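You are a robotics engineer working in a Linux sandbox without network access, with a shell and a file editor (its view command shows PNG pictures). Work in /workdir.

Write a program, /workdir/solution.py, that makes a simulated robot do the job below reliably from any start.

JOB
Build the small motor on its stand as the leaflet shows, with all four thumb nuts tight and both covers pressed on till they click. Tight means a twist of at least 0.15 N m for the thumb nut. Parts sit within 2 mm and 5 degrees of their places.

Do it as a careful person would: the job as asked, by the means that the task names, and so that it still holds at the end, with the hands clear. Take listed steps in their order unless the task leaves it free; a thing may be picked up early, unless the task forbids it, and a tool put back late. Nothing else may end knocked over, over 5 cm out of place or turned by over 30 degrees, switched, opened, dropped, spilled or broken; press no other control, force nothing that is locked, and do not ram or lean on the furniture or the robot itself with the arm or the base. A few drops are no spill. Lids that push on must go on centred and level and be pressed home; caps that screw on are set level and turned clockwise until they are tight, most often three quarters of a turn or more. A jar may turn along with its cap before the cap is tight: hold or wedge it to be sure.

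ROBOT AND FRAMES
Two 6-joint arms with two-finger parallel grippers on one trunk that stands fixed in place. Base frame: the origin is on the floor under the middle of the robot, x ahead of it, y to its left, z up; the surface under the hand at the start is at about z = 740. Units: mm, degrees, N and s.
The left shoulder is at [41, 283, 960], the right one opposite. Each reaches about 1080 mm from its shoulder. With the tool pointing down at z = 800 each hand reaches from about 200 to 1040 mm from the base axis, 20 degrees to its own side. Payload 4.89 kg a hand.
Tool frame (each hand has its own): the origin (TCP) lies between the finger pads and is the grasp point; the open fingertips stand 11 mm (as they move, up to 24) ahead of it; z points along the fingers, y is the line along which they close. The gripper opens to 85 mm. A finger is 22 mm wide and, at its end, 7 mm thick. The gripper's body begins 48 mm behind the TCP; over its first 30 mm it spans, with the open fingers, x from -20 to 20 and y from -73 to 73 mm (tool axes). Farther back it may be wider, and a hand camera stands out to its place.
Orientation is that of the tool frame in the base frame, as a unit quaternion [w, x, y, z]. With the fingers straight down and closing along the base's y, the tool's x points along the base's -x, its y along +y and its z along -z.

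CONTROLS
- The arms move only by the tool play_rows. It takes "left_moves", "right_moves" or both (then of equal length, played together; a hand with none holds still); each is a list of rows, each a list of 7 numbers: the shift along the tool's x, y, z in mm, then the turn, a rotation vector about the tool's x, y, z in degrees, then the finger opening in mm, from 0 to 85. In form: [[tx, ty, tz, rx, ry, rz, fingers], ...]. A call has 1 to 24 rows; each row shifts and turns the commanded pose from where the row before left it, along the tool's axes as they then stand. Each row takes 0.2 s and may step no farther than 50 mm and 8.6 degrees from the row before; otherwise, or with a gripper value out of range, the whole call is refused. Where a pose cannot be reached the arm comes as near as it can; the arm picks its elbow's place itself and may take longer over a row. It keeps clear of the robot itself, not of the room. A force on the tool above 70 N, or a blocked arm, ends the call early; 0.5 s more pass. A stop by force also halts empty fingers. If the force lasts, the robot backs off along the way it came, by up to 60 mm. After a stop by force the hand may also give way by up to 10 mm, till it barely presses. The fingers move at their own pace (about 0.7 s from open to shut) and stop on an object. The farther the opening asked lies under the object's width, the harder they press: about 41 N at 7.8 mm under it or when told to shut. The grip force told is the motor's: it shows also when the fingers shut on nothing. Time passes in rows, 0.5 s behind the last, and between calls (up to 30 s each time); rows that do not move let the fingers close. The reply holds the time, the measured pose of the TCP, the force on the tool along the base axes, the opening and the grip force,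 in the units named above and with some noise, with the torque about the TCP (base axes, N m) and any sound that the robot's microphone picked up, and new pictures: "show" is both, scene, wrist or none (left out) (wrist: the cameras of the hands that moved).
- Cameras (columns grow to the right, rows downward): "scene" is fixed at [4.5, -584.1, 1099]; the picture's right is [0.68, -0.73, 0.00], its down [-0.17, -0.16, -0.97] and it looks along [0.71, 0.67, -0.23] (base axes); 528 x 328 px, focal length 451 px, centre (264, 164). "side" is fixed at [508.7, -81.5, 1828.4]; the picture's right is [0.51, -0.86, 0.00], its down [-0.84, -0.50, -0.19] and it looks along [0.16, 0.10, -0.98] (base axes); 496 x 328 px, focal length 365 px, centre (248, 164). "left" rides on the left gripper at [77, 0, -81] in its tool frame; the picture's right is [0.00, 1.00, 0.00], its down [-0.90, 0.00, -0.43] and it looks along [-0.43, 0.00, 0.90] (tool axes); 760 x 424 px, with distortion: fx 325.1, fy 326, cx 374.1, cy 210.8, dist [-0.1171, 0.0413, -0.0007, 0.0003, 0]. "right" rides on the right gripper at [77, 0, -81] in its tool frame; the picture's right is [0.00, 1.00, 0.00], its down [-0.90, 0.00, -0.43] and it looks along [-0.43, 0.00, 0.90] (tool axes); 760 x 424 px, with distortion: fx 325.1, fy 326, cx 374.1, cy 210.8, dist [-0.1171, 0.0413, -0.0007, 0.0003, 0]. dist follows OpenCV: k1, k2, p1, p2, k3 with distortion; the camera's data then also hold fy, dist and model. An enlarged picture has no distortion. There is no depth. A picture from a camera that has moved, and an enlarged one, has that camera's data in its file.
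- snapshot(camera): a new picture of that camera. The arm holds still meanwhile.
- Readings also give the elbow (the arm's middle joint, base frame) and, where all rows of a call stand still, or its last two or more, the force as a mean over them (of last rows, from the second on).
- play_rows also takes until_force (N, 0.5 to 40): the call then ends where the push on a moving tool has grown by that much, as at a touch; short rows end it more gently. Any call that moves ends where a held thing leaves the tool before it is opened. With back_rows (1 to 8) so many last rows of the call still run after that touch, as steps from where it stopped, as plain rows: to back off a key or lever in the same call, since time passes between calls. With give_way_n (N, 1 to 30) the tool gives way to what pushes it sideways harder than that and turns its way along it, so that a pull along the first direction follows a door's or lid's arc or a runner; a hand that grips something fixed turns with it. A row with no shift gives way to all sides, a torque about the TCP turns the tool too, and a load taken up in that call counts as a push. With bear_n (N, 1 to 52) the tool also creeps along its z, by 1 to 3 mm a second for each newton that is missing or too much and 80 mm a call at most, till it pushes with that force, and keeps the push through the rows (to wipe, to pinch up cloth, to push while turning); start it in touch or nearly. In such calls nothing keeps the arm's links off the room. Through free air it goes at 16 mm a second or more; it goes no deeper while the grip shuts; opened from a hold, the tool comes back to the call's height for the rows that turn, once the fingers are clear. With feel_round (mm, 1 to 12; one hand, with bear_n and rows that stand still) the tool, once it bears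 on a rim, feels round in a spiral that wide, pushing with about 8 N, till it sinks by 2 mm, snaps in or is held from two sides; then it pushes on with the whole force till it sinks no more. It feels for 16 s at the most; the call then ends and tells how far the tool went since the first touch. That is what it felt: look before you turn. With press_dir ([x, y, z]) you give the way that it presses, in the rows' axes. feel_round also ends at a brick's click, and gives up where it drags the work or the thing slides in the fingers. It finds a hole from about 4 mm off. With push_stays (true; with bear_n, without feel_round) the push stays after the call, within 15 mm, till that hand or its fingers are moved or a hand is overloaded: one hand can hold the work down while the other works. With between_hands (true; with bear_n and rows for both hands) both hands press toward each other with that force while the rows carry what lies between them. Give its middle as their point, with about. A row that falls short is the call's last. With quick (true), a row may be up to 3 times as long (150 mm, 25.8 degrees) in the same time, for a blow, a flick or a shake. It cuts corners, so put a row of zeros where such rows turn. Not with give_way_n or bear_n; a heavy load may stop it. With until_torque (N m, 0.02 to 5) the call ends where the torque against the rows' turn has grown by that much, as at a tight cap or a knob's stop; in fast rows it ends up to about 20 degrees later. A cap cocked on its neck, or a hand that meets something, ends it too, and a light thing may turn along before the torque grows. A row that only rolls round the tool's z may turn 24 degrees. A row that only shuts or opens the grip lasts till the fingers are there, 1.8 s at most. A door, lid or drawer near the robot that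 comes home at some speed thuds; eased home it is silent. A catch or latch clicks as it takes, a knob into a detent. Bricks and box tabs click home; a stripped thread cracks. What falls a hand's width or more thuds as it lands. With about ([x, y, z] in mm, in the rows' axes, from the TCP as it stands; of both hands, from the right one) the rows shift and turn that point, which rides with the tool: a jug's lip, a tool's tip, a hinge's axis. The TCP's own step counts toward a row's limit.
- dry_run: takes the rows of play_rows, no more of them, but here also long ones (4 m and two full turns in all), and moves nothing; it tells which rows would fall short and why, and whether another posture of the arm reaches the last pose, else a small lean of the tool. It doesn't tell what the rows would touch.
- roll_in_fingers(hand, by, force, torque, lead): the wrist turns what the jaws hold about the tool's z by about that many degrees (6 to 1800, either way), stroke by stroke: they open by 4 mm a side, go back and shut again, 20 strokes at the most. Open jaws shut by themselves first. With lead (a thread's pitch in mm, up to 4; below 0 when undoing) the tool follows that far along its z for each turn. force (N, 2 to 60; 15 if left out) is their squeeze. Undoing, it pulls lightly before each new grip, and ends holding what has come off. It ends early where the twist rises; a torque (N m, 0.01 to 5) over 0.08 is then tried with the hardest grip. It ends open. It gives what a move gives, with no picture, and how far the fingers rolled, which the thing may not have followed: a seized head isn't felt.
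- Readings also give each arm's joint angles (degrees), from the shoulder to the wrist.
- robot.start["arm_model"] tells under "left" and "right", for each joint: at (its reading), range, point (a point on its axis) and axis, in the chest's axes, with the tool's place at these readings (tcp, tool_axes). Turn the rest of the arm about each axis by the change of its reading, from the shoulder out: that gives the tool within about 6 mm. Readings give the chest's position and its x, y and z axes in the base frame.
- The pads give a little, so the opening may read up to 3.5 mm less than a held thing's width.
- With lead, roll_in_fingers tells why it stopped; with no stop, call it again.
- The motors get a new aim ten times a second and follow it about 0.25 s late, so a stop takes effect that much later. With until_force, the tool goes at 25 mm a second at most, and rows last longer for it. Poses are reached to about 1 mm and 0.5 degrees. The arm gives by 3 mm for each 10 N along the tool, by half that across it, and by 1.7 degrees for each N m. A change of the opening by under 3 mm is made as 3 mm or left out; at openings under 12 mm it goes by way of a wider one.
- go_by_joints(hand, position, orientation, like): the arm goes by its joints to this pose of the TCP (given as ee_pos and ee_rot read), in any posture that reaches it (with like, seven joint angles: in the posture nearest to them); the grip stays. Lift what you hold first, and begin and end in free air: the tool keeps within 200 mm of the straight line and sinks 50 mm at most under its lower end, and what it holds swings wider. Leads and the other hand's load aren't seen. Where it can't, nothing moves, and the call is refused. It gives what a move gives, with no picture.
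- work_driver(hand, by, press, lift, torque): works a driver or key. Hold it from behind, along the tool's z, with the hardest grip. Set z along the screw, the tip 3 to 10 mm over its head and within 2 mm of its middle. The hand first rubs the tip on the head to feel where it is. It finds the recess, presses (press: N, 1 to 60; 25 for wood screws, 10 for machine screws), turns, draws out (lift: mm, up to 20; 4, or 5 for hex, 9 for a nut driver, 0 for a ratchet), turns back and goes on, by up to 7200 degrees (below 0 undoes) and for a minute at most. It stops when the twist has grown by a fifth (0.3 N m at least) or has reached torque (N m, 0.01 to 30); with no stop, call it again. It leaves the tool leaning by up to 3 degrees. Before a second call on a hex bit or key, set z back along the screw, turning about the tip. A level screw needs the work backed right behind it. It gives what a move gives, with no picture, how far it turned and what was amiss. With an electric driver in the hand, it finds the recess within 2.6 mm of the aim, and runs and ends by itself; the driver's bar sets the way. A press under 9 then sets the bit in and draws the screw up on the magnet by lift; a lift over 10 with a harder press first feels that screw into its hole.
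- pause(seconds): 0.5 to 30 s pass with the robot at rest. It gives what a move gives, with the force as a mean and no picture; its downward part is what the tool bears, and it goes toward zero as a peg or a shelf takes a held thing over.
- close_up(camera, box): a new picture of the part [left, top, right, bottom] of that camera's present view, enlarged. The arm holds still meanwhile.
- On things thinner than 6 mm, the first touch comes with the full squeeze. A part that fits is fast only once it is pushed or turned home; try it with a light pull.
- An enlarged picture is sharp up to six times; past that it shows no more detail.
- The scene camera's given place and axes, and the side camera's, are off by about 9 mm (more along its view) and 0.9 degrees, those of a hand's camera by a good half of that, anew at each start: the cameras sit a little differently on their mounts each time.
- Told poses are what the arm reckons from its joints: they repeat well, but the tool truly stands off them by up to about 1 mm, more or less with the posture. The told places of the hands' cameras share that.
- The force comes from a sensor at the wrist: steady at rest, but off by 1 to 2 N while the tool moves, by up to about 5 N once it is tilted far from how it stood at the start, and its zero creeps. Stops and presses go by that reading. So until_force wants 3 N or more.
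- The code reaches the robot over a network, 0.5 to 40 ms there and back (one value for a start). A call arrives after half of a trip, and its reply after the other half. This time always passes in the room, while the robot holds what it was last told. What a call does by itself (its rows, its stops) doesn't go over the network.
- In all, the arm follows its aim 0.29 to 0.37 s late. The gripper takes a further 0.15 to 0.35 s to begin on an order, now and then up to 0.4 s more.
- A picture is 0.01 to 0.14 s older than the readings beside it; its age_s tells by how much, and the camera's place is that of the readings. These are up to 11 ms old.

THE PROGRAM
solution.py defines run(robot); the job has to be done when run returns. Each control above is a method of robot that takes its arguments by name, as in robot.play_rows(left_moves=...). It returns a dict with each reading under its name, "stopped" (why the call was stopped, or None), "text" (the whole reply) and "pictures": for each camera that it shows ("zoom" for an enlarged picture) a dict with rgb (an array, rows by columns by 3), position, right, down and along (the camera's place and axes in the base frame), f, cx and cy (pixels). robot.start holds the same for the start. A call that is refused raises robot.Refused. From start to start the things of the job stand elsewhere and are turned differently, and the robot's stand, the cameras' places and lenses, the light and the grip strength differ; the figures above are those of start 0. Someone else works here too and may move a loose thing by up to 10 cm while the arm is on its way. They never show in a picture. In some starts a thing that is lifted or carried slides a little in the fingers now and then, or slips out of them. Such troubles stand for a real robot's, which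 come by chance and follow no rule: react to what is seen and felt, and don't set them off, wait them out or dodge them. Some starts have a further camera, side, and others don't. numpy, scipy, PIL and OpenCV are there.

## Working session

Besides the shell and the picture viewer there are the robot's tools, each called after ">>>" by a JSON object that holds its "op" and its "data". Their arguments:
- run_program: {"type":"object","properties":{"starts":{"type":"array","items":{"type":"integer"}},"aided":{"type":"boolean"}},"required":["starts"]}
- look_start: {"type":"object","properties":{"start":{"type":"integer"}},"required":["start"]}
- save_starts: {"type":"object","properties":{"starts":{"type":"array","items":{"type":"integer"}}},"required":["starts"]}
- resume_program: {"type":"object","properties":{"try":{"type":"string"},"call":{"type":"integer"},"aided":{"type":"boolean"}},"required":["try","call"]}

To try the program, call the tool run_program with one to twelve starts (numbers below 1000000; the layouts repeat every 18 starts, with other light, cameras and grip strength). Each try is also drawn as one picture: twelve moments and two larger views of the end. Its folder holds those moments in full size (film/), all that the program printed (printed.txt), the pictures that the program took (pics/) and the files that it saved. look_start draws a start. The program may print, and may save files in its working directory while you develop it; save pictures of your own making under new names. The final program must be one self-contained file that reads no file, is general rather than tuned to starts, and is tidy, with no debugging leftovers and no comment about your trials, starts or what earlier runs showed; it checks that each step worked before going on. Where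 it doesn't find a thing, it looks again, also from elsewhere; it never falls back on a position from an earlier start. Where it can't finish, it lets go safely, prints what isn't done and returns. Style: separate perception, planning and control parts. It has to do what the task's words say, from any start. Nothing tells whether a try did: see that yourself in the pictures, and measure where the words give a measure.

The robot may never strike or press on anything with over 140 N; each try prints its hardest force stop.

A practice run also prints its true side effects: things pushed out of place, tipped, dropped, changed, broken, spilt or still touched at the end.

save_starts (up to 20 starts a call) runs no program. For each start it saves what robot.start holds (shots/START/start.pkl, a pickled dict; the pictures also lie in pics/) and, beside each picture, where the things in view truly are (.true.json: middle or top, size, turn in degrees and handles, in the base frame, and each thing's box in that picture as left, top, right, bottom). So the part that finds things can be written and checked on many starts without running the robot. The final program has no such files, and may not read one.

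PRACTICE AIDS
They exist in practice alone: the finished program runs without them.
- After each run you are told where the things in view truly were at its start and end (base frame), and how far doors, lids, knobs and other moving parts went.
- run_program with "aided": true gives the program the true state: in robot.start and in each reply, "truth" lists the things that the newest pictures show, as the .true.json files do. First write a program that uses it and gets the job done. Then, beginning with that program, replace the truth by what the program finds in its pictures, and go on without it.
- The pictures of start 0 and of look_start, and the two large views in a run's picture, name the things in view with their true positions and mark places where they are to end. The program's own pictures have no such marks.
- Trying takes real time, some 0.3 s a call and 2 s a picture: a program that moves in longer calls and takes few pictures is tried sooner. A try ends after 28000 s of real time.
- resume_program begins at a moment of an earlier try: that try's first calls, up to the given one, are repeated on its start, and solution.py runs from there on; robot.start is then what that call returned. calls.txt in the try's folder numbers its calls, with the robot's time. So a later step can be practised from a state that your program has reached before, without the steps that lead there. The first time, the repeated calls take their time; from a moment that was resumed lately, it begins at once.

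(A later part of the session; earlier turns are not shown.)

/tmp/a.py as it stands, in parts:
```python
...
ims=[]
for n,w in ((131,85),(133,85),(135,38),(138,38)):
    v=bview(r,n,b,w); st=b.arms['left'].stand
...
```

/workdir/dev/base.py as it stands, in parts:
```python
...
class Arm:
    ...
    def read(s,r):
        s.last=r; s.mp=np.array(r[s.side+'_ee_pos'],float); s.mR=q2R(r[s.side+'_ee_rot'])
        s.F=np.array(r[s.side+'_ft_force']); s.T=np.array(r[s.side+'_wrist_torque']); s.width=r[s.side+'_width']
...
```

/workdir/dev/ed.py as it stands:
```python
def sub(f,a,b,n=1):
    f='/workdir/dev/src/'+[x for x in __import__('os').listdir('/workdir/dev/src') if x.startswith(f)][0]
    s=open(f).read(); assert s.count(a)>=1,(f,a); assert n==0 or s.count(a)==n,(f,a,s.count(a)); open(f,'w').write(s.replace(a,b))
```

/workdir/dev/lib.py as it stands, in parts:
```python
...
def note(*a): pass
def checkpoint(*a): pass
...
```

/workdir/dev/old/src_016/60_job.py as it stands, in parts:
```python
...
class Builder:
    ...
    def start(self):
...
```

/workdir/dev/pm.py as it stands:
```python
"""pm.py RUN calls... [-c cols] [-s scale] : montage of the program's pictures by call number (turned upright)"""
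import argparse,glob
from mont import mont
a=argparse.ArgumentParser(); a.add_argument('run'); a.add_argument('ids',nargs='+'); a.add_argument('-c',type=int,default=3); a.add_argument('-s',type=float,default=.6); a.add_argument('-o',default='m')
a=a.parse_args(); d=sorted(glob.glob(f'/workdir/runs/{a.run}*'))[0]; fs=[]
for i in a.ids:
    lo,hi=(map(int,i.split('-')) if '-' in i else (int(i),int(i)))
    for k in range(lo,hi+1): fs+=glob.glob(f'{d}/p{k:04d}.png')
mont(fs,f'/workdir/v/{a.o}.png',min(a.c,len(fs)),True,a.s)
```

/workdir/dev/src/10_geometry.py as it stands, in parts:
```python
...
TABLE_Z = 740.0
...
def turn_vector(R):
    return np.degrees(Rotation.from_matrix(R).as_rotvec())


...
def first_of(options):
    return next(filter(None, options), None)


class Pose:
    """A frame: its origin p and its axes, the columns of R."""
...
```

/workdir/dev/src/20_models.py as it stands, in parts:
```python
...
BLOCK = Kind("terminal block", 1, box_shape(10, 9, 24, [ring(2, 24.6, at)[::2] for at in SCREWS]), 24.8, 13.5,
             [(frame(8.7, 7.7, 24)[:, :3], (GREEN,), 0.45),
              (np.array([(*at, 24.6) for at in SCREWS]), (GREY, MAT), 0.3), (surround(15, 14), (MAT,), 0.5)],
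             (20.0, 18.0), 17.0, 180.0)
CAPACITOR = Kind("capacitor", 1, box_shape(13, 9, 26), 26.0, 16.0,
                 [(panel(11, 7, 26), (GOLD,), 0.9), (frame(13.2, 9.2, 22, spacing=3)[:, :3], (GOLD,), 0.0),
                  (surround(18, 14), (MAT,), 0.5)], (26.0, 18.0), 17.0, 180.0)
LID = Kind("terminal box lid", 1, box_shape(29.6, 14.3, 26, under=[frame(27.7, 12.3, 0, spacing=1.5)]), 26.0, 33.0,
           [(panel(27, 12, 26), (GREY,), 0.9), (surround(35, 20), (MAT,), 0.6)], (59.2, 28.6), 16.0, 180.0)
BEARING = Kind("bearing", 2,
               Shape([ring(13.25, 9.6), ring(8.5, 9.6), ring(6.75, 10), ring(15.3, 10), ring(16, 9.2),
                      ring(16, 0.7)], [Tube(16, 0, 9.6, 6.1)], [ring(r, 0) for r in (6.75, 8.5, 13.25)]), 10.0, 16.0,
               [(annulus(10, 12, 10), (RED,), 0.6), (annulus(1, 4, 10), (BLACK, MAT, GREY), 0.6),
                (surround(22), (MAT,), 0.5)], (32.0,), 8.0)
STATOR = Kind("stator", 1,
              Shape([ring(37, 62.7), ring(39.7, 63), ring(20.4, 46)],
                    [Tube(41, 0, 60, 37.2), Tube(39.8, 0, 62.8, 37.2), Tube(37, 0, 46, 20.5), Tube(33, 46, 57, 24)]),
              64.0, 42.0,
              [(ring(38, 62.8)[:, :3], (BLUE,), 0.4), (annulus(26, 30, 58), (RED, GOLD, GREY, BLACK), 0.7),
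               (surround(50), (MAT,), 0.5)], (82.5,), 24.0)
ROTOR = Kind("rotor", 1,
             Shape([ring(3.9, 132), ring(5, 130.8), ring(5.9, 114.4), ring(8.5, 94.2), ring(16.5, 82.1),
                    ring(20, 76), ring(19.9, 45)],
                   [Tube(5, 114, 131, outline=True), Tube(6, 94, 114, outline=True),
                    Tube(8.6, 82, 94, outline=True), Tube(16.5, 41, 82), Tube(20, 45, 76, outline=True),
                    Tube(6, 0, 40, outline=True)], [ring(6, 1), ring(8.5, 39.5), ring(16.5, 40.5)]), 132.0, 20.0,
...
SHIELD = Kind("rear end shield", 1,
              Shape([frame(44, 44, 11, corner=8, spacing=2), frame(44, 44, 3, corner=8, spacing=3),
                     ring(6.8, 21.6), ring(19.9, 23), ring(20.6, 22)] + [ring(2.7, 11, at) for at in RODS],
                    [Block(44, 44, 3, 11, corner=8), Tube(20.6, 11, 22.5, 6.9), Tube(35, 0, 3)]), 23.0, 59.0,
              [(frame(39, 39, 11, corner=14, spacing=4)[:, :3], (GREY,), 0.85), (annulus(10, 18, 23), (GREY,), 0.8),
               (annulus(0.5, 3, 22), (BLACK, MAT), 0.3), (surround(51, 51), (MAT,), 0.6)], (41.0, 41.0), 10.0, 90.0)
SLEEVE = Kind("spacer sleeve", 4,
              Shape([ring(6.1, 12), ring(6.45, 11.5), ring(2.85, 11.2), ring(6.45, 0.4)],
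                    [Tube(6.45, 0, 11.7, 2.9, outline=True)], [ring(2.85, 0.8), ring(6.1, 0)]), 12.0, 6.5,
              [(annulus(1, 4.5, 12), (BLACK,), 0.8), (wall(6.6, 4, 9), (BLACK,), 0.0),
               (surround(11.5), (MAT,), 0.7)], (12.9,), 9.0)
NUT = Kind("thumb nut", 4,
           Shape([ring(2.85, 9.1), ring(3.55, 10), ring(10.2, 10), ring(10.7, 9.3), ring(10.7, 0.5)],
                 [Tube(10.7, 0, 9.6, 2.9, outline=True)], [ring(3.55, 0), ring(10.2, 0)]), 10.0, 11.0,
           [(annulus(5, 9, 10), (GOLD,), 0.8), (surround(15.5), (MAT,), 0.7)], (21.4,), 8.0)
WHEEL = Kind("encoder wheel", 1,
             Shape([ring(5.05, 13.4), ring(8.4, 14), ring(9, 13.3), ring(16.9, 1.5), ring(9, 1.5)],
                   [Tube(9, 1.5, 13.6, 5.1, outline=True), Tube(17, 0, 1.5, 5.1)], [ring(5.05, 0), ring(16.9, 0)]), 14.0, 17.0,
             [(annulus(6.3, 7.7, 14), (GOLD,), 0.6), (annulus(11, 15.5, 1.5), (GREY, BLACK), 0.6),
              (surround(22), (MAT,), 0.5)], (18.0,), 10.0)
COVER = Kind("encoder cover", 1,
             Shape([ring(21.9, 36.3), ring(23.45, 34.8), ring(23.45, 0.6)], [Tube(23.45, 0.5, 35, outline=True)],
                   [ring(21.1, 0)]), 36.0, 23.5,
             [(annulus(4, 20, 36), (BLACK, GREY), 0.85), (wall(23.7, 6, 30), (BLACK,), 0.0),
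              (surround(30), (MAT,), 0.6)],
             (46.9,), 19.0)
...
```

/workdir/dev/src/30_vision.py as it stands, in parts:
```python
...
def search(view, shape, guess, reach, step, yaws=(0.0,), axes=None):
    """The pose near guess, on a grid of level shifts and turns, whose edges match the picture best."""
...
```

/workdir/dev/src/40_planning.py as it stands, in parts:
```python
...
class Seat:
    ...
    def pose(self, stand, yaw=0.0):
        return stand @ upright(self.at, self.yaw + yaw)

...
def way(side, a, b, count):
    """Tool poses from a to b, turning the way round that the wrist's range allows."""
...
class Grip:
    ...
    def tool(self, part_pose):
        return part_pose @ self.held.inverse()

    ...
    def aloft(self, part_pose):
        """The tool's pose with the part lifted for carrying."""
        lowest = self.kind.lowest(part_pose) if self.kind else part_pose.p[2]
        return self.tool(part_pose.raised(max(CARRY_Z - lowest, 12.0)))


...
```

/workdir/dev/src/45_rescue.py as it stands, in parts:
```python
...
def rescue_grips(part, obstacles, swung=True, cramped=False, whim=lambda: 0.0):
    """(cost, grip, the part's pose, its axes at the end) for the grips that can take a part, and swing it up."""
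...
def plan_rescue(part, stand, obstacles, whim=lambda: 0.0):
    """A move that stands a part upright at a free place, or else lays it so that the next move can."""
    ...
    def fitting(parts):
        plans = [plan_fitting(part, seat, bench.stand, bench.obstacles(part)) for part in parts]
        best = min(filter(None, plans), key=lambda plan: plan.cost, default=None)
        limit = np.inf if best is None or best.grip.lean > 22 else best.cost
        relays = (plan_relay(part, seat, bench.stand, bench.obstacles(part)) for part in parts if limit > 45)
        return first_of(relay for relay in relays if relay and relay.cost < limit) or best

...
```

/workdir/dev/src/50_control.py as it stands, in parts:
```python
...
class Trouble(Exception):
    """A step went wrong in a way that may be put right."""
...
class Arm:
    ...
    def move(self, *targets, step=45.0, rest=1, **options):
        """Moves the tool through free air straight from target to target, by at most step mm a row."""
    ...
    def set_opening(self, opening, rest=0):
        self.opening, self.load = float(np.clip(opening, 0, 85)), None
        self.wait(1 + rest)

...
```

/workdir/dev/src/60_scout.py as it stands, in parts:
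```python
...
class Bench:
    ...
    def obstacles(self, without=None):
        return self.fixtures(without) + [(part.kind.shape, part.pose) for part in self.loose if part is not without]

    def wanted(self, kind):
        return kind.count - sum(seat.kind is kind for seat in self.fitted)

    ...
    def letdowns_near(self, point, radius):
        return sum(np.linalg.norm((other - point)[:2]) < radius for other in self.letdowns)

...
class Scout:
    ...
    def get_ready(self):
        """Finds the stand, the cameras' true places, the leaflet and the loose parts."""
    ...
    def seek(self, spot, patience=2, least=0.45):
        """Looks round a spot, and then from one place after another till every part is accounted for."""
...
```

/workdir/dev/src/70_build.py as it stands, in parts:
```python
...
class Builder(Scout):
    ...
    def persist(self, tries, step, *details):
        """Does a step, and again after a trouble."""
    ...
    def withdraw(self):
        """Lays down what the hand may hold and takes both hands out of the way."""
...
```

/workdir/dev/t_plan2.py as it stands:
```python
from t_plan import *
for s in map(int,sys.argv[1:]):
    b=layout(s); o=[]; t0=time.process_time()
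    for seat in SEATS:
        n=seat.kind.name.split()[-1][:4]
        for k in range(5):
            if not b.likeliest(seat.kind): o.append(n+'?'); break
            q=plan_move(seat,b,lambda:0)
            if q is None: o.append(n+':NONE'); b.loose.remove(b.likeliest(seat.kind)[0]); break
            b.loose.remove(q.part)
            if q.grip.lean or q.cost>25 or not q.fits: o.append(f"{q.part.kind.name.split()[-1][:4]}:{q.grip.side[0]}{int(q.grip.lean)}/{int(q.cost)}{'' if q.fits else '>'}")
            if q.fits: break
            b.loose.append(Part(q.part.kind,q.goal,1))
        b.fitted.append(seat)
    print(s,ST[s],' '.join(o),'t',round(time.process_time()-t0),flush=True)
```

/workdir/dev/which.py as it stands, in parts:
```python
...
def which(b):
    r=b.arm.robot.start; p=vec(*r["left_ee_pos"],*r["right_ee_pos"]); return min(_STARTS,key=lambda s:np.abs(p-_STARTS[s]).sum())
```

View /workdir/v/m.png

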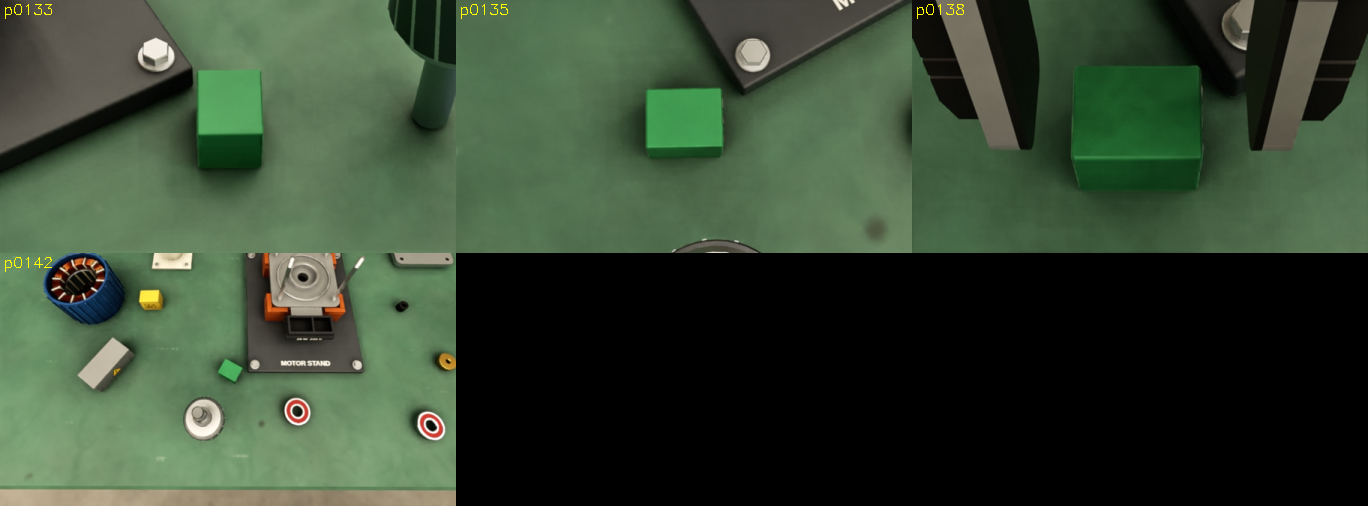

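```bash
cd /workdir && cat >> dev/lib.py <<'E'
Pose.__repr__=lambda s:f'<{s.p} r{turn_vector(s.R)}>'
_rd=rundir
def rundir(r): return f'/workdir/runs/{r}' if os.path.isdir(f'/workdir/runs/{r}') else _rd(r)
E
sed -i 's/(131,85),/(142,38),/; /^lib.rundir/d' /tmp/a.py; python /tmp/a.py
```

```text
<[750.62 100.42 784.4 ] r[ 0.    0.   -0.01]> <[750.62 100.42 783.57] r[ 0.    0.   -0.01]>
<[629.38 198.93 767.55] r[ -43.54 -164.63   -3.81]> 1.8589634540824882
9.1 left 0 24.0 14.0 150.37474020536786 1.0012450201231606
9.2 right 0 24.0 14.0 150.37474020536786 1.0012450201231606
6.5 left -10 24.0 14.0 -29.625259794632143 1.8589634540824882
6.6 right -10 24.0 14.0 -29.625259794632143 1.8589634540824882
11.7 left 0 24.0 7.0 150.37474020536786 1.0879957160765261
11.8 right 0 24.0 7.0 150.37474020536786 1.0879957160765261
9.5 left -10 24.0 7.0 -29.625259794632143 1.8589634540824882
9.6 right -10 24.0 7.0 -29.625259794632143 1.8589634540824882
9.7 left -40 20.0 14.0 60.37474020536786 2.410035830809587
9.2 left 42 20.0 14.0 -119.62525979463214 3.419202033073798
9.1 left -48 20.0 14.0 60.37474020536786 5.7499535519526574
10.4 left -40 20.0 7.0 60.37474020536786 4.599910829617308
[]
```

View /workdir/v/m.png

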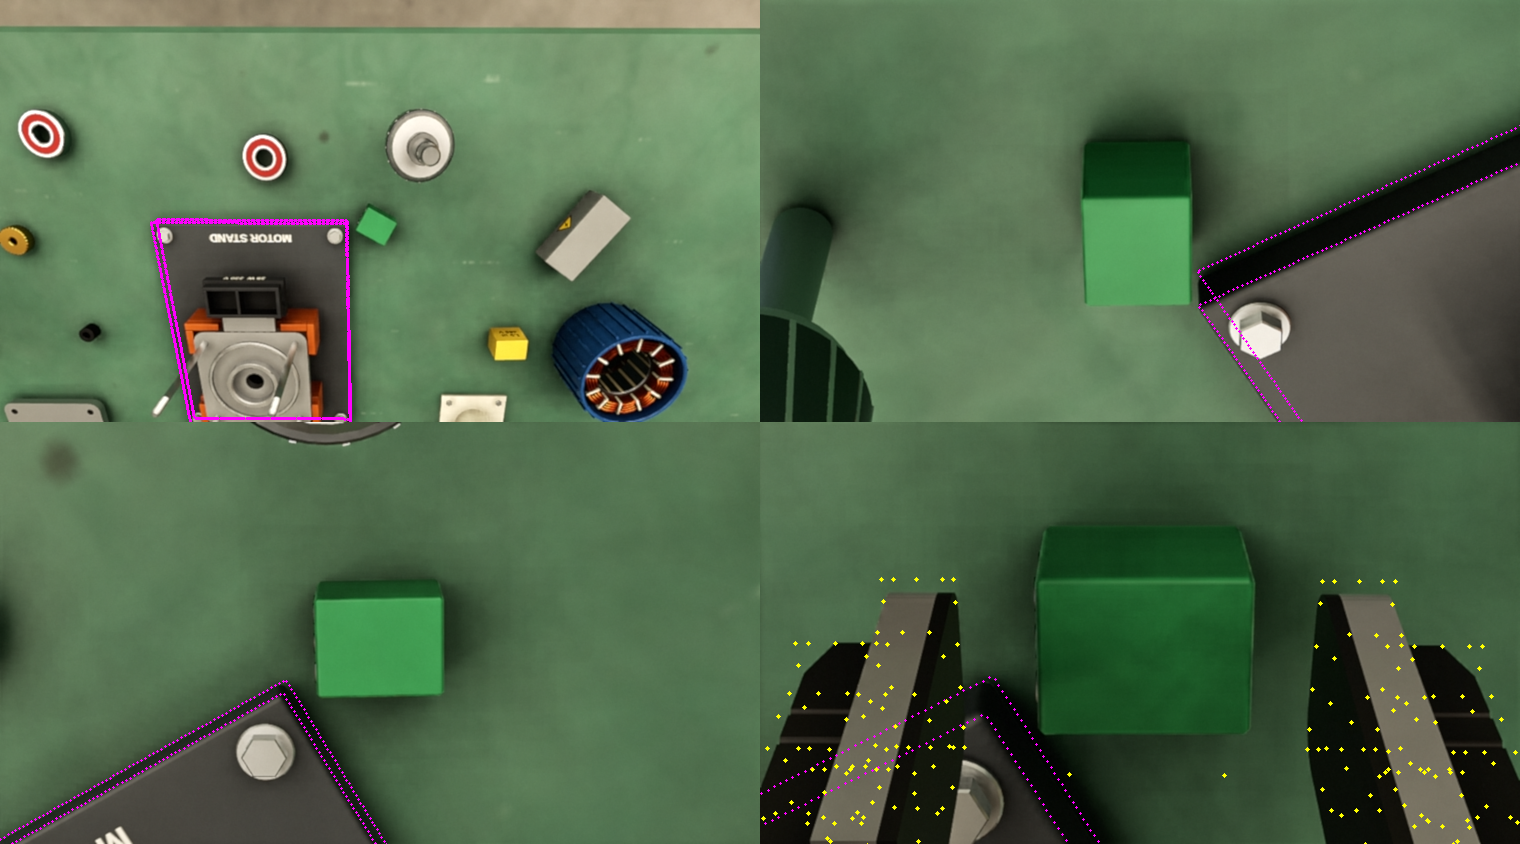

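```bash
cd /workdir && sed -n '/TUMBLED rotor/,/TROUBLE/p' runs/022_start3/log.txt | cut -c1-230; grep -E "^\[(5[6-9]|6[0-1])\]" runs/022_start3/replies.txt | cut -c1-300; echo; sed -n '/TUMBLED encoder cover/,/RESULT/p' runs/022_start8/log.txt | grep -v CHECKP | cut -c1-200; echo;  sed -n '/TUMBLED encoder wheel (124/,/RESULT/p' runs/022_start1/log.txt | grep -E "plan|inspected|set down|->" | cut -c1-200
```

```text
[53] TUMBLED rotor (90) missing ()
[53] CHECKPOINT rescue real 310.94 cpu 38.13
[53] plan rotor LAYS left lean 42 width 39.99 depth 20 tilt 90.00 0.00 <[545.25 187.08 769.39] r[ 15.64 -40.    40.75]> <[610.94 210.41 809.46] r[-0. 48.  0.]> 2.68
[57]  on bench <[596.47 234.19 759.58] r[-102.36  -39.89 -102.29]> 0.59 475
[59]  shut 39.40 [0.5 2.3 0.7] [-0.   -0.63 -0.31]
[60]  gripped [0.09 0.24 0.32 0.   0.09 0.  ] 0.45 190
[61] TROUBLE rotor it slipped out of the fingers at [610.83 209.33 970.49] 
[56] play_rows real=3.5 left_moves=5x[12.93 -0.54 14.9   0.18 -0.32  0.29]53.99032564583976 until_force=8
[57] close_up real=2.9 camera=left box=[122, 3, 639, 291]
[58] play_rows real=6.4 left_moves=9x[26.98  0.25 30.46 -0.12 -0.28 -0.1 ]53.99032564583976 until_force=6
[59] play_rows real=5.8 left_moves=1x[0. 0. 0. 0. 0. 0.]0.0
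[60] close_up real=3.7 camera=left box=[194, 194, 567, 402]
[61] play_rows real=21.6 left_moves=22x[-169.19   -4.04 -156.06   -2.15   89.97   38.2 ]0.0

[107] TUMBLED encoder cover (180) missing ()
[107] plan encoder cover LAYS left lean -48 width 46.85 depth 20 tilt 180.00 90.00 <[ 691.97 -113.06  764.78] r[-16.74  45.99  37.6 ]> <[ 672.92 -158.46  772.08] r[ -0. -42.   0.]> 2.64
[110]  on bench <[ 684.52 -118.87  774.69] r[ -0.     0.   179.98]> 0.61 217
[113]  on bench <[ 684.62 -119.41  774.69] r[ -0.     0.   179.97]> 0.88 143
[115]  shut 46.40 [ 0.5 -0.7  4.4] [-0.13 -0.04  1.  ]
[116]  gripped [ 0.58 -0.1  -0.46  0.    0.2   0.  ] 0.81 135
[118]  load [-0.12 -0.04 -0.13 -0.01  0.04  0.  ] 0.91 135
[121]  set down [ 0.63 -0.23 -0.49] [-0.8 -1.8  0.2]
[131]  inspected encoder cover [ 680.7  -158.46  763.12] 3 views (<[ 662.62 -155.39  763.75] r[-0.29 89.39  0.2 ]> 89.39 0.59 997 True)
[131]   -> (<[ 663.02 -154.98  763.44] r[-0.29 90.    0.19]> 90.00 False)
[131] plan encoder cover LAYS right lean -48 width 46.85 depth 20 tilt 90.00 0.00 <[ 689.66 -154.83  771.23] r[-0.13 48.    0.29]> <[ 672.92 -158.46  766.15] r[ -0. -42.   0.]> 2.17
[133]  on bench <[ 662.19 -155.07  764.39] r[ 0.01 90.   -0.11]> 0.72 277
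[136]  on bench <[ 662.15 -155.24  764.39] r[-0.02 90.   -0.08]> 0.99 76
[138]  shut 46.80 [ 1.2 -1.7 -0.7] [ 0.13 -0.15  0.49]
[139]  gripped [ 0.13 -0.03 -0.57  0.   -0.71  0.  ] 0.75 85
[141]  load [-0.04 -0.   -0.03  0.1  -0.03  0.  ] 0.78 85
[144]  set down [-0.31 -0.23  0.59] [-1.3 -0.1  2.3]
[153]  inspected encoder cover [ 680.7  -158.46  758.45] 3 views (<[ 680.28 -157.63  740.11] r[ 0.21  0.11 -0.19]> 0.23 0.63 969 True)
[153]   -> (<[ 680.71 -157.29  739.5 ] r[ 0.   -0.   -0.19]> 0.00 False)
[153] plan encoder cover LAYS left lean 0 width 46.90 depth 20 tilt 0.00 0.00 <[ 680.71 -157.29  779.53] r[-0.  0.  0.]> <[ 680.7  -158.46  779.53] r[-0.  0.  0.]> -2.44
[156]  on bench <[ 680.84 -158.14  739.19] r[ 0.   -0.   -0.19]> 0.92 316
[159]  on bench <[ 680.21 -158.52  739.19] r[ 0.   -0.   -0.19]> 0.91 317
[161]  shut 46.80 [-0.9  0.1  0.3] [ 0.45 -0.18  0.12]
[162]  gripped [ 0.26  0.01  0.24  0.   -0.24  0.  ] 0.79 223
[164]  load [-0.03 -0.01 -0.    0.11 -0.05  0.  ] 0.83 223
[167]  set down [0.59 0.65 0.5 ] [-0.7  0.7  1.2]
[169] RESULT (encoder cover (180) 3 ())

[165] plan encoder wheel LAYS right lean 0 width 33.98 depth 5.00 tilt 123.62 123.62 <[ 640.75 -235.4   775.39] r[ 0.   -0.   13.37]> <[ 694.29 -281.19  775.39] r[-0. -0. -0.]> 5.37
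[178]  set down [ 0.19 -0.09  0.4 ] [-0.2 -0.4  1.2]
[187]  inspected encoder wheel [ 689.09 -281.19  751.93] 3 views (<[ 695.54 -281.35  755.  ] r[ 84.23   1.57 154.08]> 122.71 0.82 641 True)
[187]   -> (<[ 696.19 -282.43  755.1 ] r[ 84.23   1.57 154.08]> 122.71 False)
[187] plan encoder wheel LAYS right lean 42 width 33.98 depth 12 tilt 122.71 30.42 <[ 683.96 -282.13  767.58] r[ -0.52 -42.    -1.37]> <[ 705.59 -281.19  764.85] r[ 0.   50.29 -0.  ]> 12.42
[199]  set down [-0.44 -0.24 -0.94] [ 1.4 -1.5  1.7]
[208]  inspected encoder wheel [ 689.09 -281.19  759.48] 3 views (<[ 689.85 -282.05  740.17] r[ 0.16 -0.58 -0.02]> 0.60 0.77 785 True)
[208]   -> (<[ 690.43 -283.15  740.  ] r[ 0.    0.   -0.02]> 0.00 True)
```

```bash
cd /workdir && for r in runs/0{16,20,21,22}_start*; do echo "$r $(grep -c 'slipped out' $r/log.txt) $(grep -c ' plan ' $r/log.txt)"; done | awk '{printf "%s:%s/%s  ", substr($1,6),$2,$3}'; echo; sed -n '/TUMBLED encoder cover/,/RESULT/p' runs/022_start11/log.txt | grep -E "plan|inspected|set down|->" | cut -c1-200; grep -B8 -A3 "TROUBLE" runs/022_start9/log.txt | cut -c1-220
```

```text
016_start1:0/3  016_start10:0/11  016_start13:0/5  016_start3:0/5  016_start5:0/1  020_start0:2/19  020_start12:2/19  020_start14:1/20  020_start15:0/18  020_start16:1/18  020_start2:1/19  020_start4:0/18  020_start5:0/19  020_start6:0/18  020_start7:0/18  020_start8:3/23  020_start9:0/19  021_start0:1/12  021_start1:1/12  021_start10:0/10  021_start11:1/13  021_start13:0/11  021_start16:0/12  021_start17:1/12  021_start3:0/11  021_start5:0/13  021_start7:0/12  021_start8:1/12  021_start9:1/12  022_start0:3/7  022_start1:0/8  022_start10:0/4  022_start11:0/5  022_start2:0/5  022_start3:1/4  022_start4:0/5  022_start5:0/4  022_start6:0/5  022_start7:0/4  022_start8:0/6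  022_start9:0/4  
[62] plan encoder cover LAYS right lean -48 width 46.85 depth 20 tilt 90.00 0.00 <[ 562.95 -261.09  771.23] r[-0.18 48.    0.4 ]> <[ 572.45 -260.6   766.15] r[  0. -42.  -0.]> 2.01
[75]  set down [0.36 0.06 0.  ] [-1.3  0.3  2.1]
[84]  inspected encoder cover [ 580.23 -260.6   758.84] 3 views (<[ 579.75 -259.78  741.41] r[ 0.11  0.16 -0.22]> 0.20 0.69 966 True)
[84]   -> (<[ 581.18 -260.01  739.5 ] r[-0.    0.   -0.22]> 0.00 False)
[84] plan encoder cover LAYS left lean 0 width 46.90 depth 20 tilt 0.00 0.00 <[ 581.18 -260.01  779.53] r[0. 0. 0.]> <[ 580.23 -260.6   779.53] r[0. 0. 0.]> -2.43
[98]  set down [-0.26 -0.35 -0.13] [-0.5  0.1  1.3]
[84]  gripped [-0.5   0.09  0.23  0.    0.    0.2 ] 0.57 188
[92] looked [660.87 479.5 ] missing (terminal box lid) clues ((terminal box lid [705. 436. 753.]) (terminal box lid [707. 436. 755.]))
[99]  inspected terminal box lid [705.19 435.57 753.  ] 3 views (<[704.82 435.63 739.09] r[ -0.23   0.37 141.95]> 0.33 0.64 1081 True)
[99]   -> (<[704.8 435.7 740. ] r[ -0.    -0.   141.95]> 0.00 True)
[99] TUMBLED terminal box lid () missing ()
[99] plan terminal box lid LAYS left lean 36.00 width 28.60 depth 16.00 tilt 0.00 0.00 <[697.6  441.34 775.74] r[-11.95 -34.65 -36.77]> <[653.48 475.13 775.74] r[  9.42 -35.16  29.  ]> 24.27
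[101]  on bench <[705.61 435.51 739.  ] r[ -0.    -0.   141.87]> 1.00 175
[104]  on bench <[706.44 435.96 739.  ] r[ -0.    -0.   136.13]> 0.12 360
[104] TROUBLE in tumble it isn't where it was
[107] looked [697.89 441.37] missing (terminal box lid) clues ((terminal box lid [762. 509. 753.]) (terminal box lid [765. 512. 755.]))
[114]  inspected terminal box lid [762.36 508.88 753.  ] 3 views (<[762.3  509.51 738.82] r[ -0.52  -0.2  147.83]> 0.41 0.74 1036 True)
[114]   -> (<[762.2  509.51 740.  ] r[  0.    -0.   147.83]> 0.00 True)
```

```bash
cd /workdir && grep -A2 -E "^\[(59|61)\]" runs/022_start3/replies.txt | cut -c1-500; sed -n 1,60p dev/build.py; python dev/pm.py 022_start3 53 57 60 -c 3 -s 0.6; grep -n "def stands" -B12 -A6 dev/src/35_detect.py
```

```text
[59] play_rows real=5.8 left_moves=1x[0. 0. 0. 0. 0. 0.]0.0
    t: 125.4
    left_ee_pos: [544.2, 186.4, 768.0]
--
[61] play_rows real=21.6 left_moves=22x[-169.19   -4.04 -156.06   -2.15   89.97   38.2 ]0.0
    t: 130.4
    left_ee_pos: [609.6, 209.4, 969.8]
"""build.py [-final] [-ck FILE] tails...   lines holding only a note(...) call are dropped in the final build"""
import glob,sys,re,base64,ast
a=sys.argv[1:]
s=''.join(open(f).read() for f in sorted(glob.glob('/workdir/dev/src/*.py')))
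if a[:1]==['-final']:
    drop=set()
    for n in ast.walk(ast.parse(s)):
        if isinstance(n,ast.Expr) and isinstance(n.value,ast.Call) and getattr(n.value.func,'id','') in('note','checkpoint'):
            drop|=set(range(n.lineno,n.end_lineno+1))
    s=''.join(l for k,l in enumerate(s.splitlines(True),1) if k not in drop)
else:
    ck=None
    if a[:1]==['-ck']: ck=open(glob.glob(a[1])[0],'rb').read(); a=a[2:]
    s+='\nCK=%r\n'%(ck and base64.b64encode(ck))
    for t in ['dbg']+a: s+='\n'+open(f'/workdir/dev/{t}.py').read()
open('/workdir/solution.py','w').write(s); compile(s,'s','exec')
117-
118-@dataclass(eq=False)
119-class Part:
120-    kind: Kind
121-    pose: Pose
122-    score: float = 0.0
123-
124-    @property
125-    def middle(self):
126-        return self.pose.apply(self.kind.middle)
127-
128-    @property
129:    def stands(self):
130-        """Whether it stands upright on the bench."""
131-        return self.pose.tilt < 1 and abs(self.pose.p[2] - TABLE_Z) < 0.1
132-
133-
134-def hull(kind, pose):
135-    return pose.apply(kind.corners)
```

View /workdir/v/m.png

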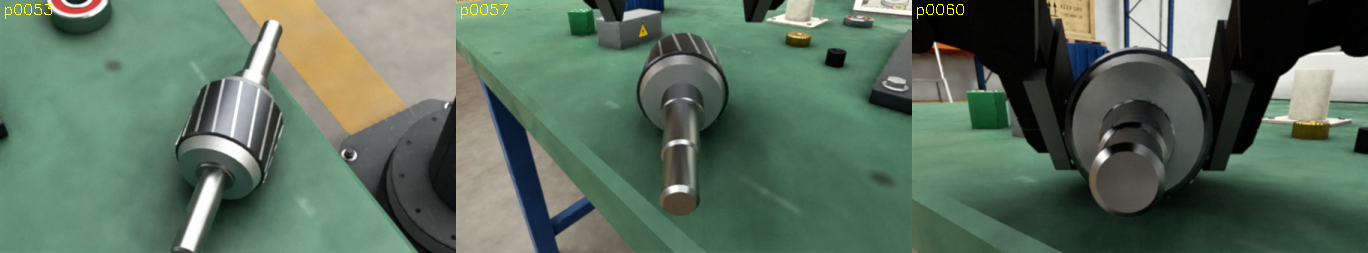

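```bash
cd /workdir && awk '/^\[59\]/,/^\[60\]/' runs/022_start3/replies.txt | cut -c1-200 | head -12; awk '/^\[61\]/,/^\[62\]/' runs/022_start3/replies.txt | cut -c1-300 | head -14;  for r in runs/020_start*; do python - $r <<'E'
import sys,re
r=sys.argv[1]
L=open(r+'/log.txt').read(); R=open(r+'/replies.txt').read()
for m in re.finditer(r'\[(\d+)\] TROUBLE (.*?) it slipped',L):
    t=re.search(r'\[%s\] (.*?)\n\['%m[1],R,re.S)[1]
    print(r[5:],m[2],'|',t.split('\n')[0][10:100],'|',[l.strip()[:110] for l in t.split('\n') if re.search('stop|heard|width|left the',l)])
E
done
```

```text
[59] play_rows real=5.8 left_moves=1x[0. 0. 0. 0. 0. 0.]0.0
    t: 125.4
    left_ee_pos: [544.2, 186.4, 768.0]
    left_ee_rot: [0.335, -0.34, 0.869, 0.129]
    left_ft_force: [0.5, 2.3, 0.7]
    left_mean force: [-0.05, 2.08, 0.26]
    left_wrist_torque: [-0.11, 0.01, -0.07]
    left_width: 39.4
    left_grasp_force: 28.9
    right_ee_pos: [559.6, -639.6, 1001.4]
    right_ee_rot: [0.0, -0.002, 1.0, -0.003]
    right_ft_force: [-0.3, 0.2, 0.1]
[61] play_rows real=21.6 left_moves=22x[-169.19   -4.04 -156.06   -2.15   89.97   38.2 ]0.0
    t: 130.4
    left_ee_pos: [609.6, 209.4, 969.8]
    left_ee_rot: [-0.404, -0.003, 0.915, 0.0]
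    left_ft_force: [0.6, -1.1, 0.3]
    left_wrist_torque: [0.13, 0.06, -0.11]
    left_width: 0.0
    left_grasp_force: 16.8
    right_ee_pos: [559.7, -639.7, 1001.3]
    right_ee_rot: [0.0, -0.002, 1.0, -0.003]
    right_ft_force: [-0.1, 0.0, 0.3]
    right_wrist_torque: [0.0, -0.02, 0.0]
    right_width: 85.3
    right_grasp_force: 0.0
020_start0 capacitor | real=5.6 left_moves=24x[ -14.54 -123.98 -161.19    0.      0.42 -146.69]0.0 | ['left_width: 0.0', 'right_width: 84.7', 'heard: thud', 'stopped in row 8 (left hand): the held thing left the tool; the commanded pose is now the measured one']
020_start0 encoder cover | real=8.0 left_moves=20x[-189.66  331.09 -161.37    0.      0.      0.01]0.0 | ['left_width: 0.0', 'right_width: 26.7', 'heard: thud', 'stopped in row 10 (left hand): the held thing left the tool; the commanded pose is now the measured one']
020_start12 terminal box lid | real=8.1 left_moves=18x[-219.93 -107.49 -160.73    0.      0.     84.13]0.0 | ['left_width: 0.0', 'right_width: 85.3', 'heard: thud', 'stopped in row 12 (left hand): the held thing left the tool; the commanded pose is now the measured one']
020_start12 encoder wheel | real=5.5 left_moves=13x[  47.26  128.15 -176.95   -0.01    0.     -0.06]0.0 | ['left_width: 0.0', 'right_width: 85.3', 'heard: thud', 'stopped in row 8 (left hand): the held thing left the tool; the commanded pose is now the measured one']
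020_start14 thumb nut | real=5.6 left_moves=14x[-150.53 -116.03 -161.21    0.06    0.    -15.07]0.0 | ['left_width: 0.0', 'right_width: 20.5', 'stopped in row 6 (left hand): the held thing left the tool; the commanded pose is now the measured one']
020_start16 terminal box lid | real=10.3 left_moves=15x[ -79.99 -193.67 -162.16   -0.22   -0.06   28.37]0.0 | ['left_width: 7.3', 'right_width: 85.3', 'heard: thud', 'stopped in row 14 (left hand): the held thing left the tool; the commanded pose is now the measured one']
020_start2 thumb nut | real=5.8 left_moves=16x[ -26.23   71.99 -160.42   -0.54    0.04   75.14]0.0 | ['left_width: 0.0', 'right_width: 19.9', 'heard: thud', 'stops so far: 1, the hardest at 70 N', 'stopped in row 8 (left hand): the held thing left the tool; the commanded pose is now the measured one']
020_start8 thumb nut | real=5.2 left_moves=17x[-137.06  235.67 -160.99   -0.12   -0.12  -14.91]0.0 | ['left_width: 0.0', 'right_width: 20.0', 'heard: thud', 'stopped in row 9 (left hand): the held thing left the tool; the commanded pose is now the measured one']
020_start8 thumb nut | real=11.7 right_moves=15x[ -85.21  231.99 -145.3    -3.61   -0.03  -14.48]0.0 | ['left_width: 29.2', 'right_width: 0.0', 'heard: thud', 'stopped in row 15 (right hand): the held thing left the tool; the commanded pose is now the measured one']
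020_start8 thumb nut | real=4.7 right_moves=13x[ -27.72   81.58 -180.01   26.69    0.09   36.32]0.0 | ['left_width: 29.2', 'right_width: 0.0', 'stopped in row 5 (right hand): the held thing left the tool; the commanded pose is now the measured one']
```

```bash
cd /workdir && cat dev/ed.py && cat dev/dbg.py && sed -n 136,273p dev/src/35_detect.py
```

```text
def sub(f,a,b,n=1):
    f='/workdir/dev/src/'+[x for x in __import__('os').listdir('/workdir/dev/src') if x.startswith(f)][0]
    s=open(f).read(); assert s.count(a)>=1,(f,a); assert n==0 or s.count(a)==n,(f,a,s.count(a)); open(f,'w').write(s.replace(a,b))
import pickle, io, base64, time, zlib, traceback
np.set_printoptions(precision=2,suppress=True,linewidth=200)
_LOG=[]; _CALLS=[0]; _T0=time.time(); _REC=[]; _B=[None]
def _fmt(x):
    if isinstance(x,Pose): return f"<{x.p} r{turn_vector(x.R) if x.R[2,2]>0 else turn_vector(x.R@hand_down().T)}>"
    if isinstance(x,(float,np.floating)): return f"{x:.2f}"
    if isinstance(x,(list,tuple)): return '('+' '.join(map(_fmt,x))+')'
    if isinstance(x,Kind): return x.name
    return str(x)
def note(*a):
    with open('log.txt','a') as f: f.write(f"[{_CALLS[0]}] "+' '.join(map(_fmt,a))+'\n')
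def _named(): return {**{('k',k.name):k for k in KINDS+[POST]},**{('s',i):s for i,s in enumerate(SEATS)}}
class _P(pickle.Pickler):
    def persistent_id(self,o):
        if isinstance(o,_Robot): return ('robot',)
        if isinstance(o,type) and o.__name__=='Refused': return ('refused',)
        if isinstance(o,(Kind,Seat)):
            for k,v in _named().items():
                if v is o: return k
        if isinstance(o,np.ndarray) and o.size>100000: return ('img',o.shape)
class _U(pickle.Unpickler):
    def persistent_load(self,k): return self.robot if k[0]=='robot' else self.robot.Refused if k[0]=='refused' else np.zeros(k[1],'u1') if k[0]=='img' else _named()[k]
    def find_class(self,m,n): return globals()[n] if n in globals() and not m.startswith('numpy') else super().find_class(m,n)
def checkpoint(b,name):
    import sys,types
    m=sys.modules.get(Pose.__module__)
    if m is None or getattr(m,'Pose',None) is not Pose:
        m=types.ModuleType(Pose.__module__); m.__dict__.update(globals()); sys.modules[Pose.__module__]=m
    f=io.BytesIO(); _P(f).dump((_CALLS[0],b)); open(f'ck_{_CALLS[0]:04d}.pkl','wb').write(zlib.compress(f.getvalue()))
    note('CHECKPOINT',name,'real',time.time()-_T0,'cpu',time.process_time())
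class _Robot:
    def __init__(s,r): s._r=r; s.start=r.start; s.Refused=r.Refused
    def __getattr__(s,n):
        f=getattr(s._r,n)
        def call(**k):
            t0=time.time(); r=f(**k); _CALLS[0]+=1
            with open('replies.txt','a') as o:
                o.write(f"[{_CALLS[0]}] {n} real={time.time()-t0:.1f} "+' '.join(f"{a}={(str(len(v))+'x'+str(np.round(np.sum(v,0)[:6],2))+str(v[-1][6])) if a.endswith('moves') else v}" for a,v in k.items())+'\n'+'\n'.join('    '+l for l in r.get('text','').splitlines() if not any(w in l for w in('joint angles','elbow','chest')))+'\n')
            for c,p in (r.get('pictures') or {}).items():
                cv2.imwrite(f'p{_CALLS[0]:04d}.png',p['rgb'][...,::-1]); _REC.append(0)
                pickle.dump({**{a:b for a,b in p.items() if a!='rgb'},'truth':r.get('truth')},open(f'p{_CALLS[0]:04d}.cam','wb'))
            return r
        return call
def run(robot):
    r=_Robot(robot)
    if CK:
        u=_U(io.BytesIO(zlib.decompress(base64.b64decode(CK)))); u.robot=r; _CALLS[0],b=u.load()
    else: b=Builder(r)
    try: main(b)
    except Exception: note(traceback.format_exc()); print(traceback.format_exc()[-1500:])
    note('END real',time.time()-_T0,'cpu',time.process_time())
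def main(b): b.build()


def silhouette(view, kind, pose):
    mask = np.zeros(view.rgb.shape[:2], np.uint8)
    for solid in kind.shape.solids:
        paint(mask, view, pose.apply(solid.hull()), 1)
    return mask > 0


def fit_on_bench(views, kind, guess, reach, swing=6.0):
    """Fits the edges of a part at rest on the bench, within reach mm and swing degrees of the guess."""
    step = max(1.2 / views[0].scale(guess.p), reach / 8, 0.5)
    yaws = np.arange(-swing, swing + 1, min(swing / 2, 80 * step / kind.radius)) if kind.period else (0.0,)
    pose = search(views[0], kind.shape, guess, reach, step, yaws)[0]
    turns = bool(kind.period) or guess.tilt > 20
    return fit_pose(views, kind.shape, pose, (2, 2, 0, 0, 0, 3 * turns), (2 * step, step, 0.6 * step, 0.5))


def detect(view, kinds=KINDS):
    """The loose parts that stand upright on the bench in this view."""
    colours, candidates, parts = colour_map(view), [], []
    for kind in kinds:
        yaws = np.arange(0.0, kind.period or 1.0, 10.0)
        reach, step = (4.0, 1.0) if kind.radius < 20 else (18.0 if kind is LID else 8.0, 2.0)
        for seed in seeds(view, colours, kind.patches, TABLE_Z):
            score, pose = match_patches(view, colours, kind.patches, kind.shape, upright(seed), reach, step, yaws)
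            if score > 0.68 and view.shows(view.project(hull(kind, pose))).mean() > 0.85:
                boxy = kind in (BLOCK, CAPACITOR)
                fit = fit_on_bench([view], kind, pose, 11.0 if boxy else 4.0, 90.0 if boxy else 8.0)
                score = match_patches(view, colours, kind.patches, kind.shape, fit.pose, 1.0, 1.0)[0]
                candidates.append(Part(kind, fit.pose, score * fit.support))
    taken = np.zeros(colours.shape, bool)
    for part in sorted(candidates, key=lambda c: -c.score - c.kind.radius / 200):
        mask = silhouette(view, part.kind, part.pose)
        if part.score > 0.45 and taken[mask].mean() < 0.5:
            taken |= mask
            parts.append(part)
    return parts


def has_gone(view, colours, part):
    """Whether the view shows bare bench where the part stood."""
    points = part.pose.apply(part.kind.patches[0][0])
    found = colours_at(view, colours, points if part.stands else (hull(part.kind, part.pose) + 2 * part.middle) / 3)
    return np.mean(found == MAT) > 0.7 and fit_on_bench([view], part.kind, part.pose, 3.0).support < 0.4


def find_stand(view):
    colours = colour_map(view)
    found = [match_patches(view, colours, STAND_PATCHES, None, upright(seed), 12, 2, np.arange(-24, 25, 4))
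             for seed in seeds(view, colours, STAND_PATCHES, TABLE_Z + STAND_HEIGHT)]
    return max(found, key=lambda f: f[0], default=(0.0, None))


def find_leaflet(view, stand):
    """The leaflet stands somewhere behind the stand, facing the robot."""
    colours = colour_map(view)
    loose = [(points, wanted, 0.0) for points, wanted, _ in LEAFLET_PATCHES]
    guess = upright((*stand.apply((230, 0, 0))[:2], TABLE_Z), stand.yaw)
    _, rough = match_patches(view, colours, loose, None, guess, 162, 6, np.arange(-18, 19, 3))
    return match_patches(view, colours, LEAFLET_PATCHES, None, rough, 16, 2, np.arange(-3, 3.1, 0.5))


# =================================================================================================
# Perception: close views of the motor and of a part in the hand
# =================================================================================================

def among(view, things):
    """The view, with these (shape, pose) standing in it as well."""
    other = copy.copy(view)
    other.screens = view.screens + list(things)
    return other


def fit_motor(view, fitted, guess, spread):
    """The stand's pose from the edges of the end shields; fitted are the seats that have their parts."""
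    things = [(STAND, Pose())] + [(seat.kind.shape, seat.pose(Pose())) for seat in fitted]
    scene = []
    for shape, place in things:
        own = among(view, [(s, guess @ p) for s, p in things if p is not place])
        if shape in (STAND, SHIELD.shape) and len(edges_in_view(own, shape, guess @ place)[0]) > 20:
            scene.append((own, shape, place))
    if not scene:
        return Fit(np.zeros(6), 0.0, 0, guess)
    fit = fit_edges(lambda x: [(v, view.pose, shape, guess.nudged(x) @ place) for v, shape, place in scene],
                    spread, (3.0, 2.0) + FINE)
    fit.pose = guess.nudged(fit.values)
    return fit


def fit_seated(view, kind, place, highest):
    """Fits a part that should stand at this place, or straight above it."""
    points, normals = edges_in_view(view, kind.shape, place)
    if len(points) < 12:
        return Fit(np.zeros(6), 0.0, 0, place)
    poses = [place.raised(height) for height in np.arange(-2.0, highest, 0.5)]
    guess = poses[edge_scores(view, points, normals, poses, 0.3).argmax()]
    return fit_pose([view], kind.shape, guess, (0.3, 0.3, 1.5, 0, 0, 1.5 * bool(kind.period)))


def nut_gap(view, place):
    """How far a nut is from bearing, by how its top lies against the tip of its rod; None if that isn't clear."""
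    nut = fit_seated(view, NUT, place, 8.0)
    height, behind = nut.pose.p[2] - place.p[2], among(view, [(NUT.shape, nut.pose)])
    foot = nut.pose.raised(-height)
    tip = fit_pose([behind], ROD_TIP, search(behind, ROD_TIP, foot, 1.2, 0.2)[0], (1, 1, 0, 0, 0, 0), (0.6, 0.4, 0.3))
    rays = unit(nut.pose.p + UP * NUT.height - view.pose.p)
    along = unit(rays[:2])
    gap = height + (tip.pose.p - foot.p)[:2] @ along * rays[2] / np.hypot(*rays[:2])
    note(" nut", height, nut.support, tip.pose.p - foot.p, tip.support, "gap", gap)
    return gap if nut.support > 0.5 and tip.support > 0.7 and abs(gap - height) < 1.6 else None


def fit_in_hand(view, kind, held, tip, spread):
    """Refines a part's pose in the tool frame; it turns about a point between the pads, tip mm ahead of the TCP."""
    pivot = Pose((0, 0, tip))
    fit = fit_edges(lambda x: [(view, view.pose, kind.shape, view.tool @ pivot.nudged(x) @ pivot.inverse() @ held)],
                    spread, (2.0,) + FINE)
    fit.pose = pivot.nudged(fit.values) @ pivot.inverse() @ held
    return fit


def has_slid(view, kind, before, now):
    """Whether two poses in the hand differ in a way that the camera can tell; it is poor at telling distance."""
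    a, b = (view.tool.apply(pose.apply(kind.middle)) for pose in (before, now))
    return np.linalg.norm(np.cross(b - a, unit(a - view.pose.p))) > 0.7 or angle_between(before.R, now.R) > 2.5


def search_in_hand(view, kind, held, tip):
    """A part's pose in the tool frame after it has slid or swung between the pads."""
    pivot, found = Pose((0, 0, tip)), []
    for swing in np.arange(-24, 25, min(6.0, 150 / kind.height)):
        guess = view.tool @ pivot.nudged(vec(0, 0, 0, 0, swing, 0)) @ pivot.inverse() @ held
        pose, score = search(view, kind.shape, guess, 10, 1.25, axes=view.tool.R.T[::2])
        found.append((score - abs(swing) / 2000, view.tool.inverse() @ pose))
    starts = [pose for _, pose in sorted(found, key=lambda f: -f[0])[:3]]
    fits = [fit_in_hand(view, kind, pose, tip, (1.5, 0.3, 1.5, 0.3, 3, 1.0 * bool(kind.period))) for pose in starts]
    return max(fits, key=lambda fit: fit.support)
```

```bash
cd /workdir && cp -r dev/src dev/old/src_022 && python - <<'E'
import sys; sys.path.insert(0,'dev')
from ed import sub
sub('35','abs(self.pose.p[2] - TABLE_Z) < 0.1','abs(self.pose.p[2] - TABLE_Z) < 1')
sub('45','''def rescue_grips(part, obstacles, swung=True, cramped=False, whim=lambda: 0.0):''','''def rescue_grips(part, obstacles, swung=True, cramped=False, room=1.0, whim=lambda: 0.0):''')
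sub('45','grip.opening, least=1.0)','grip.opening, least=room)')
sub('45','''def plan_rescue(part, stand, obstacles, whim=lambda: 0.0):
    """A move that stands a part upright at a free place, or else lays it so that the next move can."""''','''def plan_rescue(part, stand, obstacles, wary=False, whim=lambda: 0.0):
    """A move that stands a part upright at a free place, or else lays it so that the next move can.

    If wary, any grip with room round the fingers goes before a tight one.
    """''')
sub('45','''    for swung, cramped in ((True, False), (False, False), (False, True)):
        options = itertools.islice(rescue_grips(part, obstacles, swung, cramped, whim), 12)''','''    for room, (swung, cramped) in itertools.product((3.5, 1.0) if wary else (1.0,), RESCUE_WAYS):
        options = itertools.islice(rescue_grips(part, obstacles, swung, cramped, room, whim), 12)''')
sub('45','''RESCUE_LEANS = (-56, -48, -40, -30, -20, -10, 0, 10, 20, 30, 42)
''','''RESCUE_LEANS = (-56, -48, -40, -30, -20, -10, 0, 10, 20, 30, 42)
RESCUE_WAYS = ((True, False), (False, False), (False, True))  # whether the part is swung up; whether any hold will do
''')
sub('45','''        return first_of(plan_rescue(part, bench.stand, bench.obstacles(part), whim) for part in parts)
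''','''        return first_of(plan_rescue(part, bench.stand, bench.obstacles(part), snags(part) > 0, whim) for part in parts)
''')
sub('45','''    def rescue(parts):
''','''    def snags(part):
        return bench.letdowns_near(part.middle, 15)

    def rescue(parts):
''')
sub('45','''    return (rescue([part for part in bench.loose if not part.stands]) or fitting(standing)
            or rescue(standing + neighbours))''','''    return (rescue([part for part in bench.loose if not part.stands])
            or fitting([part for part in standing if snags(part) < 2]) or rescue(standing + neighbours))''')
sub('45','(start.p + (stand.p[0] - 150, start.p[1], 0)) / 2','(start.p + (stand.p[0] - 60, start.p[1], 0)) / 2')
sub('60','if fit is None or fit.support < least or not','if fit is None or fit.support < least - 0.1 * (kind is ROTOR) or not')
sub('60','def seek(self, spot, patience=2,','def seek(self, spot, patience=3,')
sub('70','patience=5, least=0.35','patience=6, least=0.35')
sub('70','self.chance.random() * 2 * np.clip(self.moves - 4, 0, 6))','self.chance.random() * 2 * np.clip(self.moves - 3, 0, 6))')
E
cat > dev/x9.py <<'E'
# assembly without screwing; the test itself lets go of chosen parts part-way through their carry
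DROPS={0:[BLOCK,ROTOR],1:[ROTOR,SLEEVE,COVER],2:[STATOR,NUT,WHEEL],3:[BEARING,ROTOR,SLEEVE],4:[SHIELD,NUT,LID],5:[CAPACITOR,STATOR,SLEEVE,WHEEL],
 6:[LID,ROTOR,NUT],7:[BLOCK,SHIELD,COVER,SLEEVE],8:[BEARING,SLEEVE],9:[CAPACITOR,BEARING,NUT,COVER],10:[LID,SHIELD,WHEEL,SLEEVE],11:[BLOCK,STATOR,NUT],
 12:[ROTOR],13:[BEARING,SHIELD,NUT,SLEEVE],14:[SLEEVE,COVER],15:[CAPACITOR,ROTOR,WHEEL],16:[BLOCK,SLEEVE],17:[LID,BEARING,NUT]}
_carry=Builder.carry; _put_in=Builder.put_in
def put_in(s,seat,yaw):
    arm=s.arm; grip=arm.load.grip
    if seat.kind in s.drops and s.rng.random()<(1 if s.bench.wanted(seat.kind)==1 else 0.5):
        s.drops.remove(seat.kind)
        a=grip.aloft(arm.tool@grip.held); c=grip.aloft(seat.pose(arm.stand,yaw)); k=s.rng.integers(0,11)
        arm.move(a,*([way(arm.side,a,c,10)[k-1]] if k else []),step=30,rest=0)
        note('DROP',seat.kind,k,arm.tool.p); arm.set_opening(min(arm.width+25,85),rest=2)
        raise Trouble('dropped by the test')
    return _put_in(s,seat,yaw)
Builder.put_in=put_in
Builder.run_down=lambda s,seat: None
def main(b):
    if b.bench.stand is None:
        s=which(b); b.drops=list(DROPS[s]); b.rng=np.random.default_rng(s+SEED); b.get_ready(); checkpoint(b,'ready')
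        b.to_do=[t for t in b.to_do if t[0].startswith('fit')]
    out=[]
    while b.to_do:
        name,tries,step,details=b.to_do[0]
        try: b.persist(tries,step,*details)
        except Stuck as e:
            note('STUCK',name,e); out.append((name,str(e)))
            if details[0].kind in (BEARING,STATOR,ROTOR,SHIELD) or b.arm.load: break
            if details[0] not in b.bench.fitted: b.bench.fitted.append(details[0])
        b.to_do.pop(0); checkpoint(b,'done '+name)
    print(out); b.withdraw()
SEED=100
E
python dev/build.py which x9; export OMP_NUM_THREADS=1; timeout 500 python dev/t_plan2.py 2>&1 | tail -5
```

```text
(no output)
```

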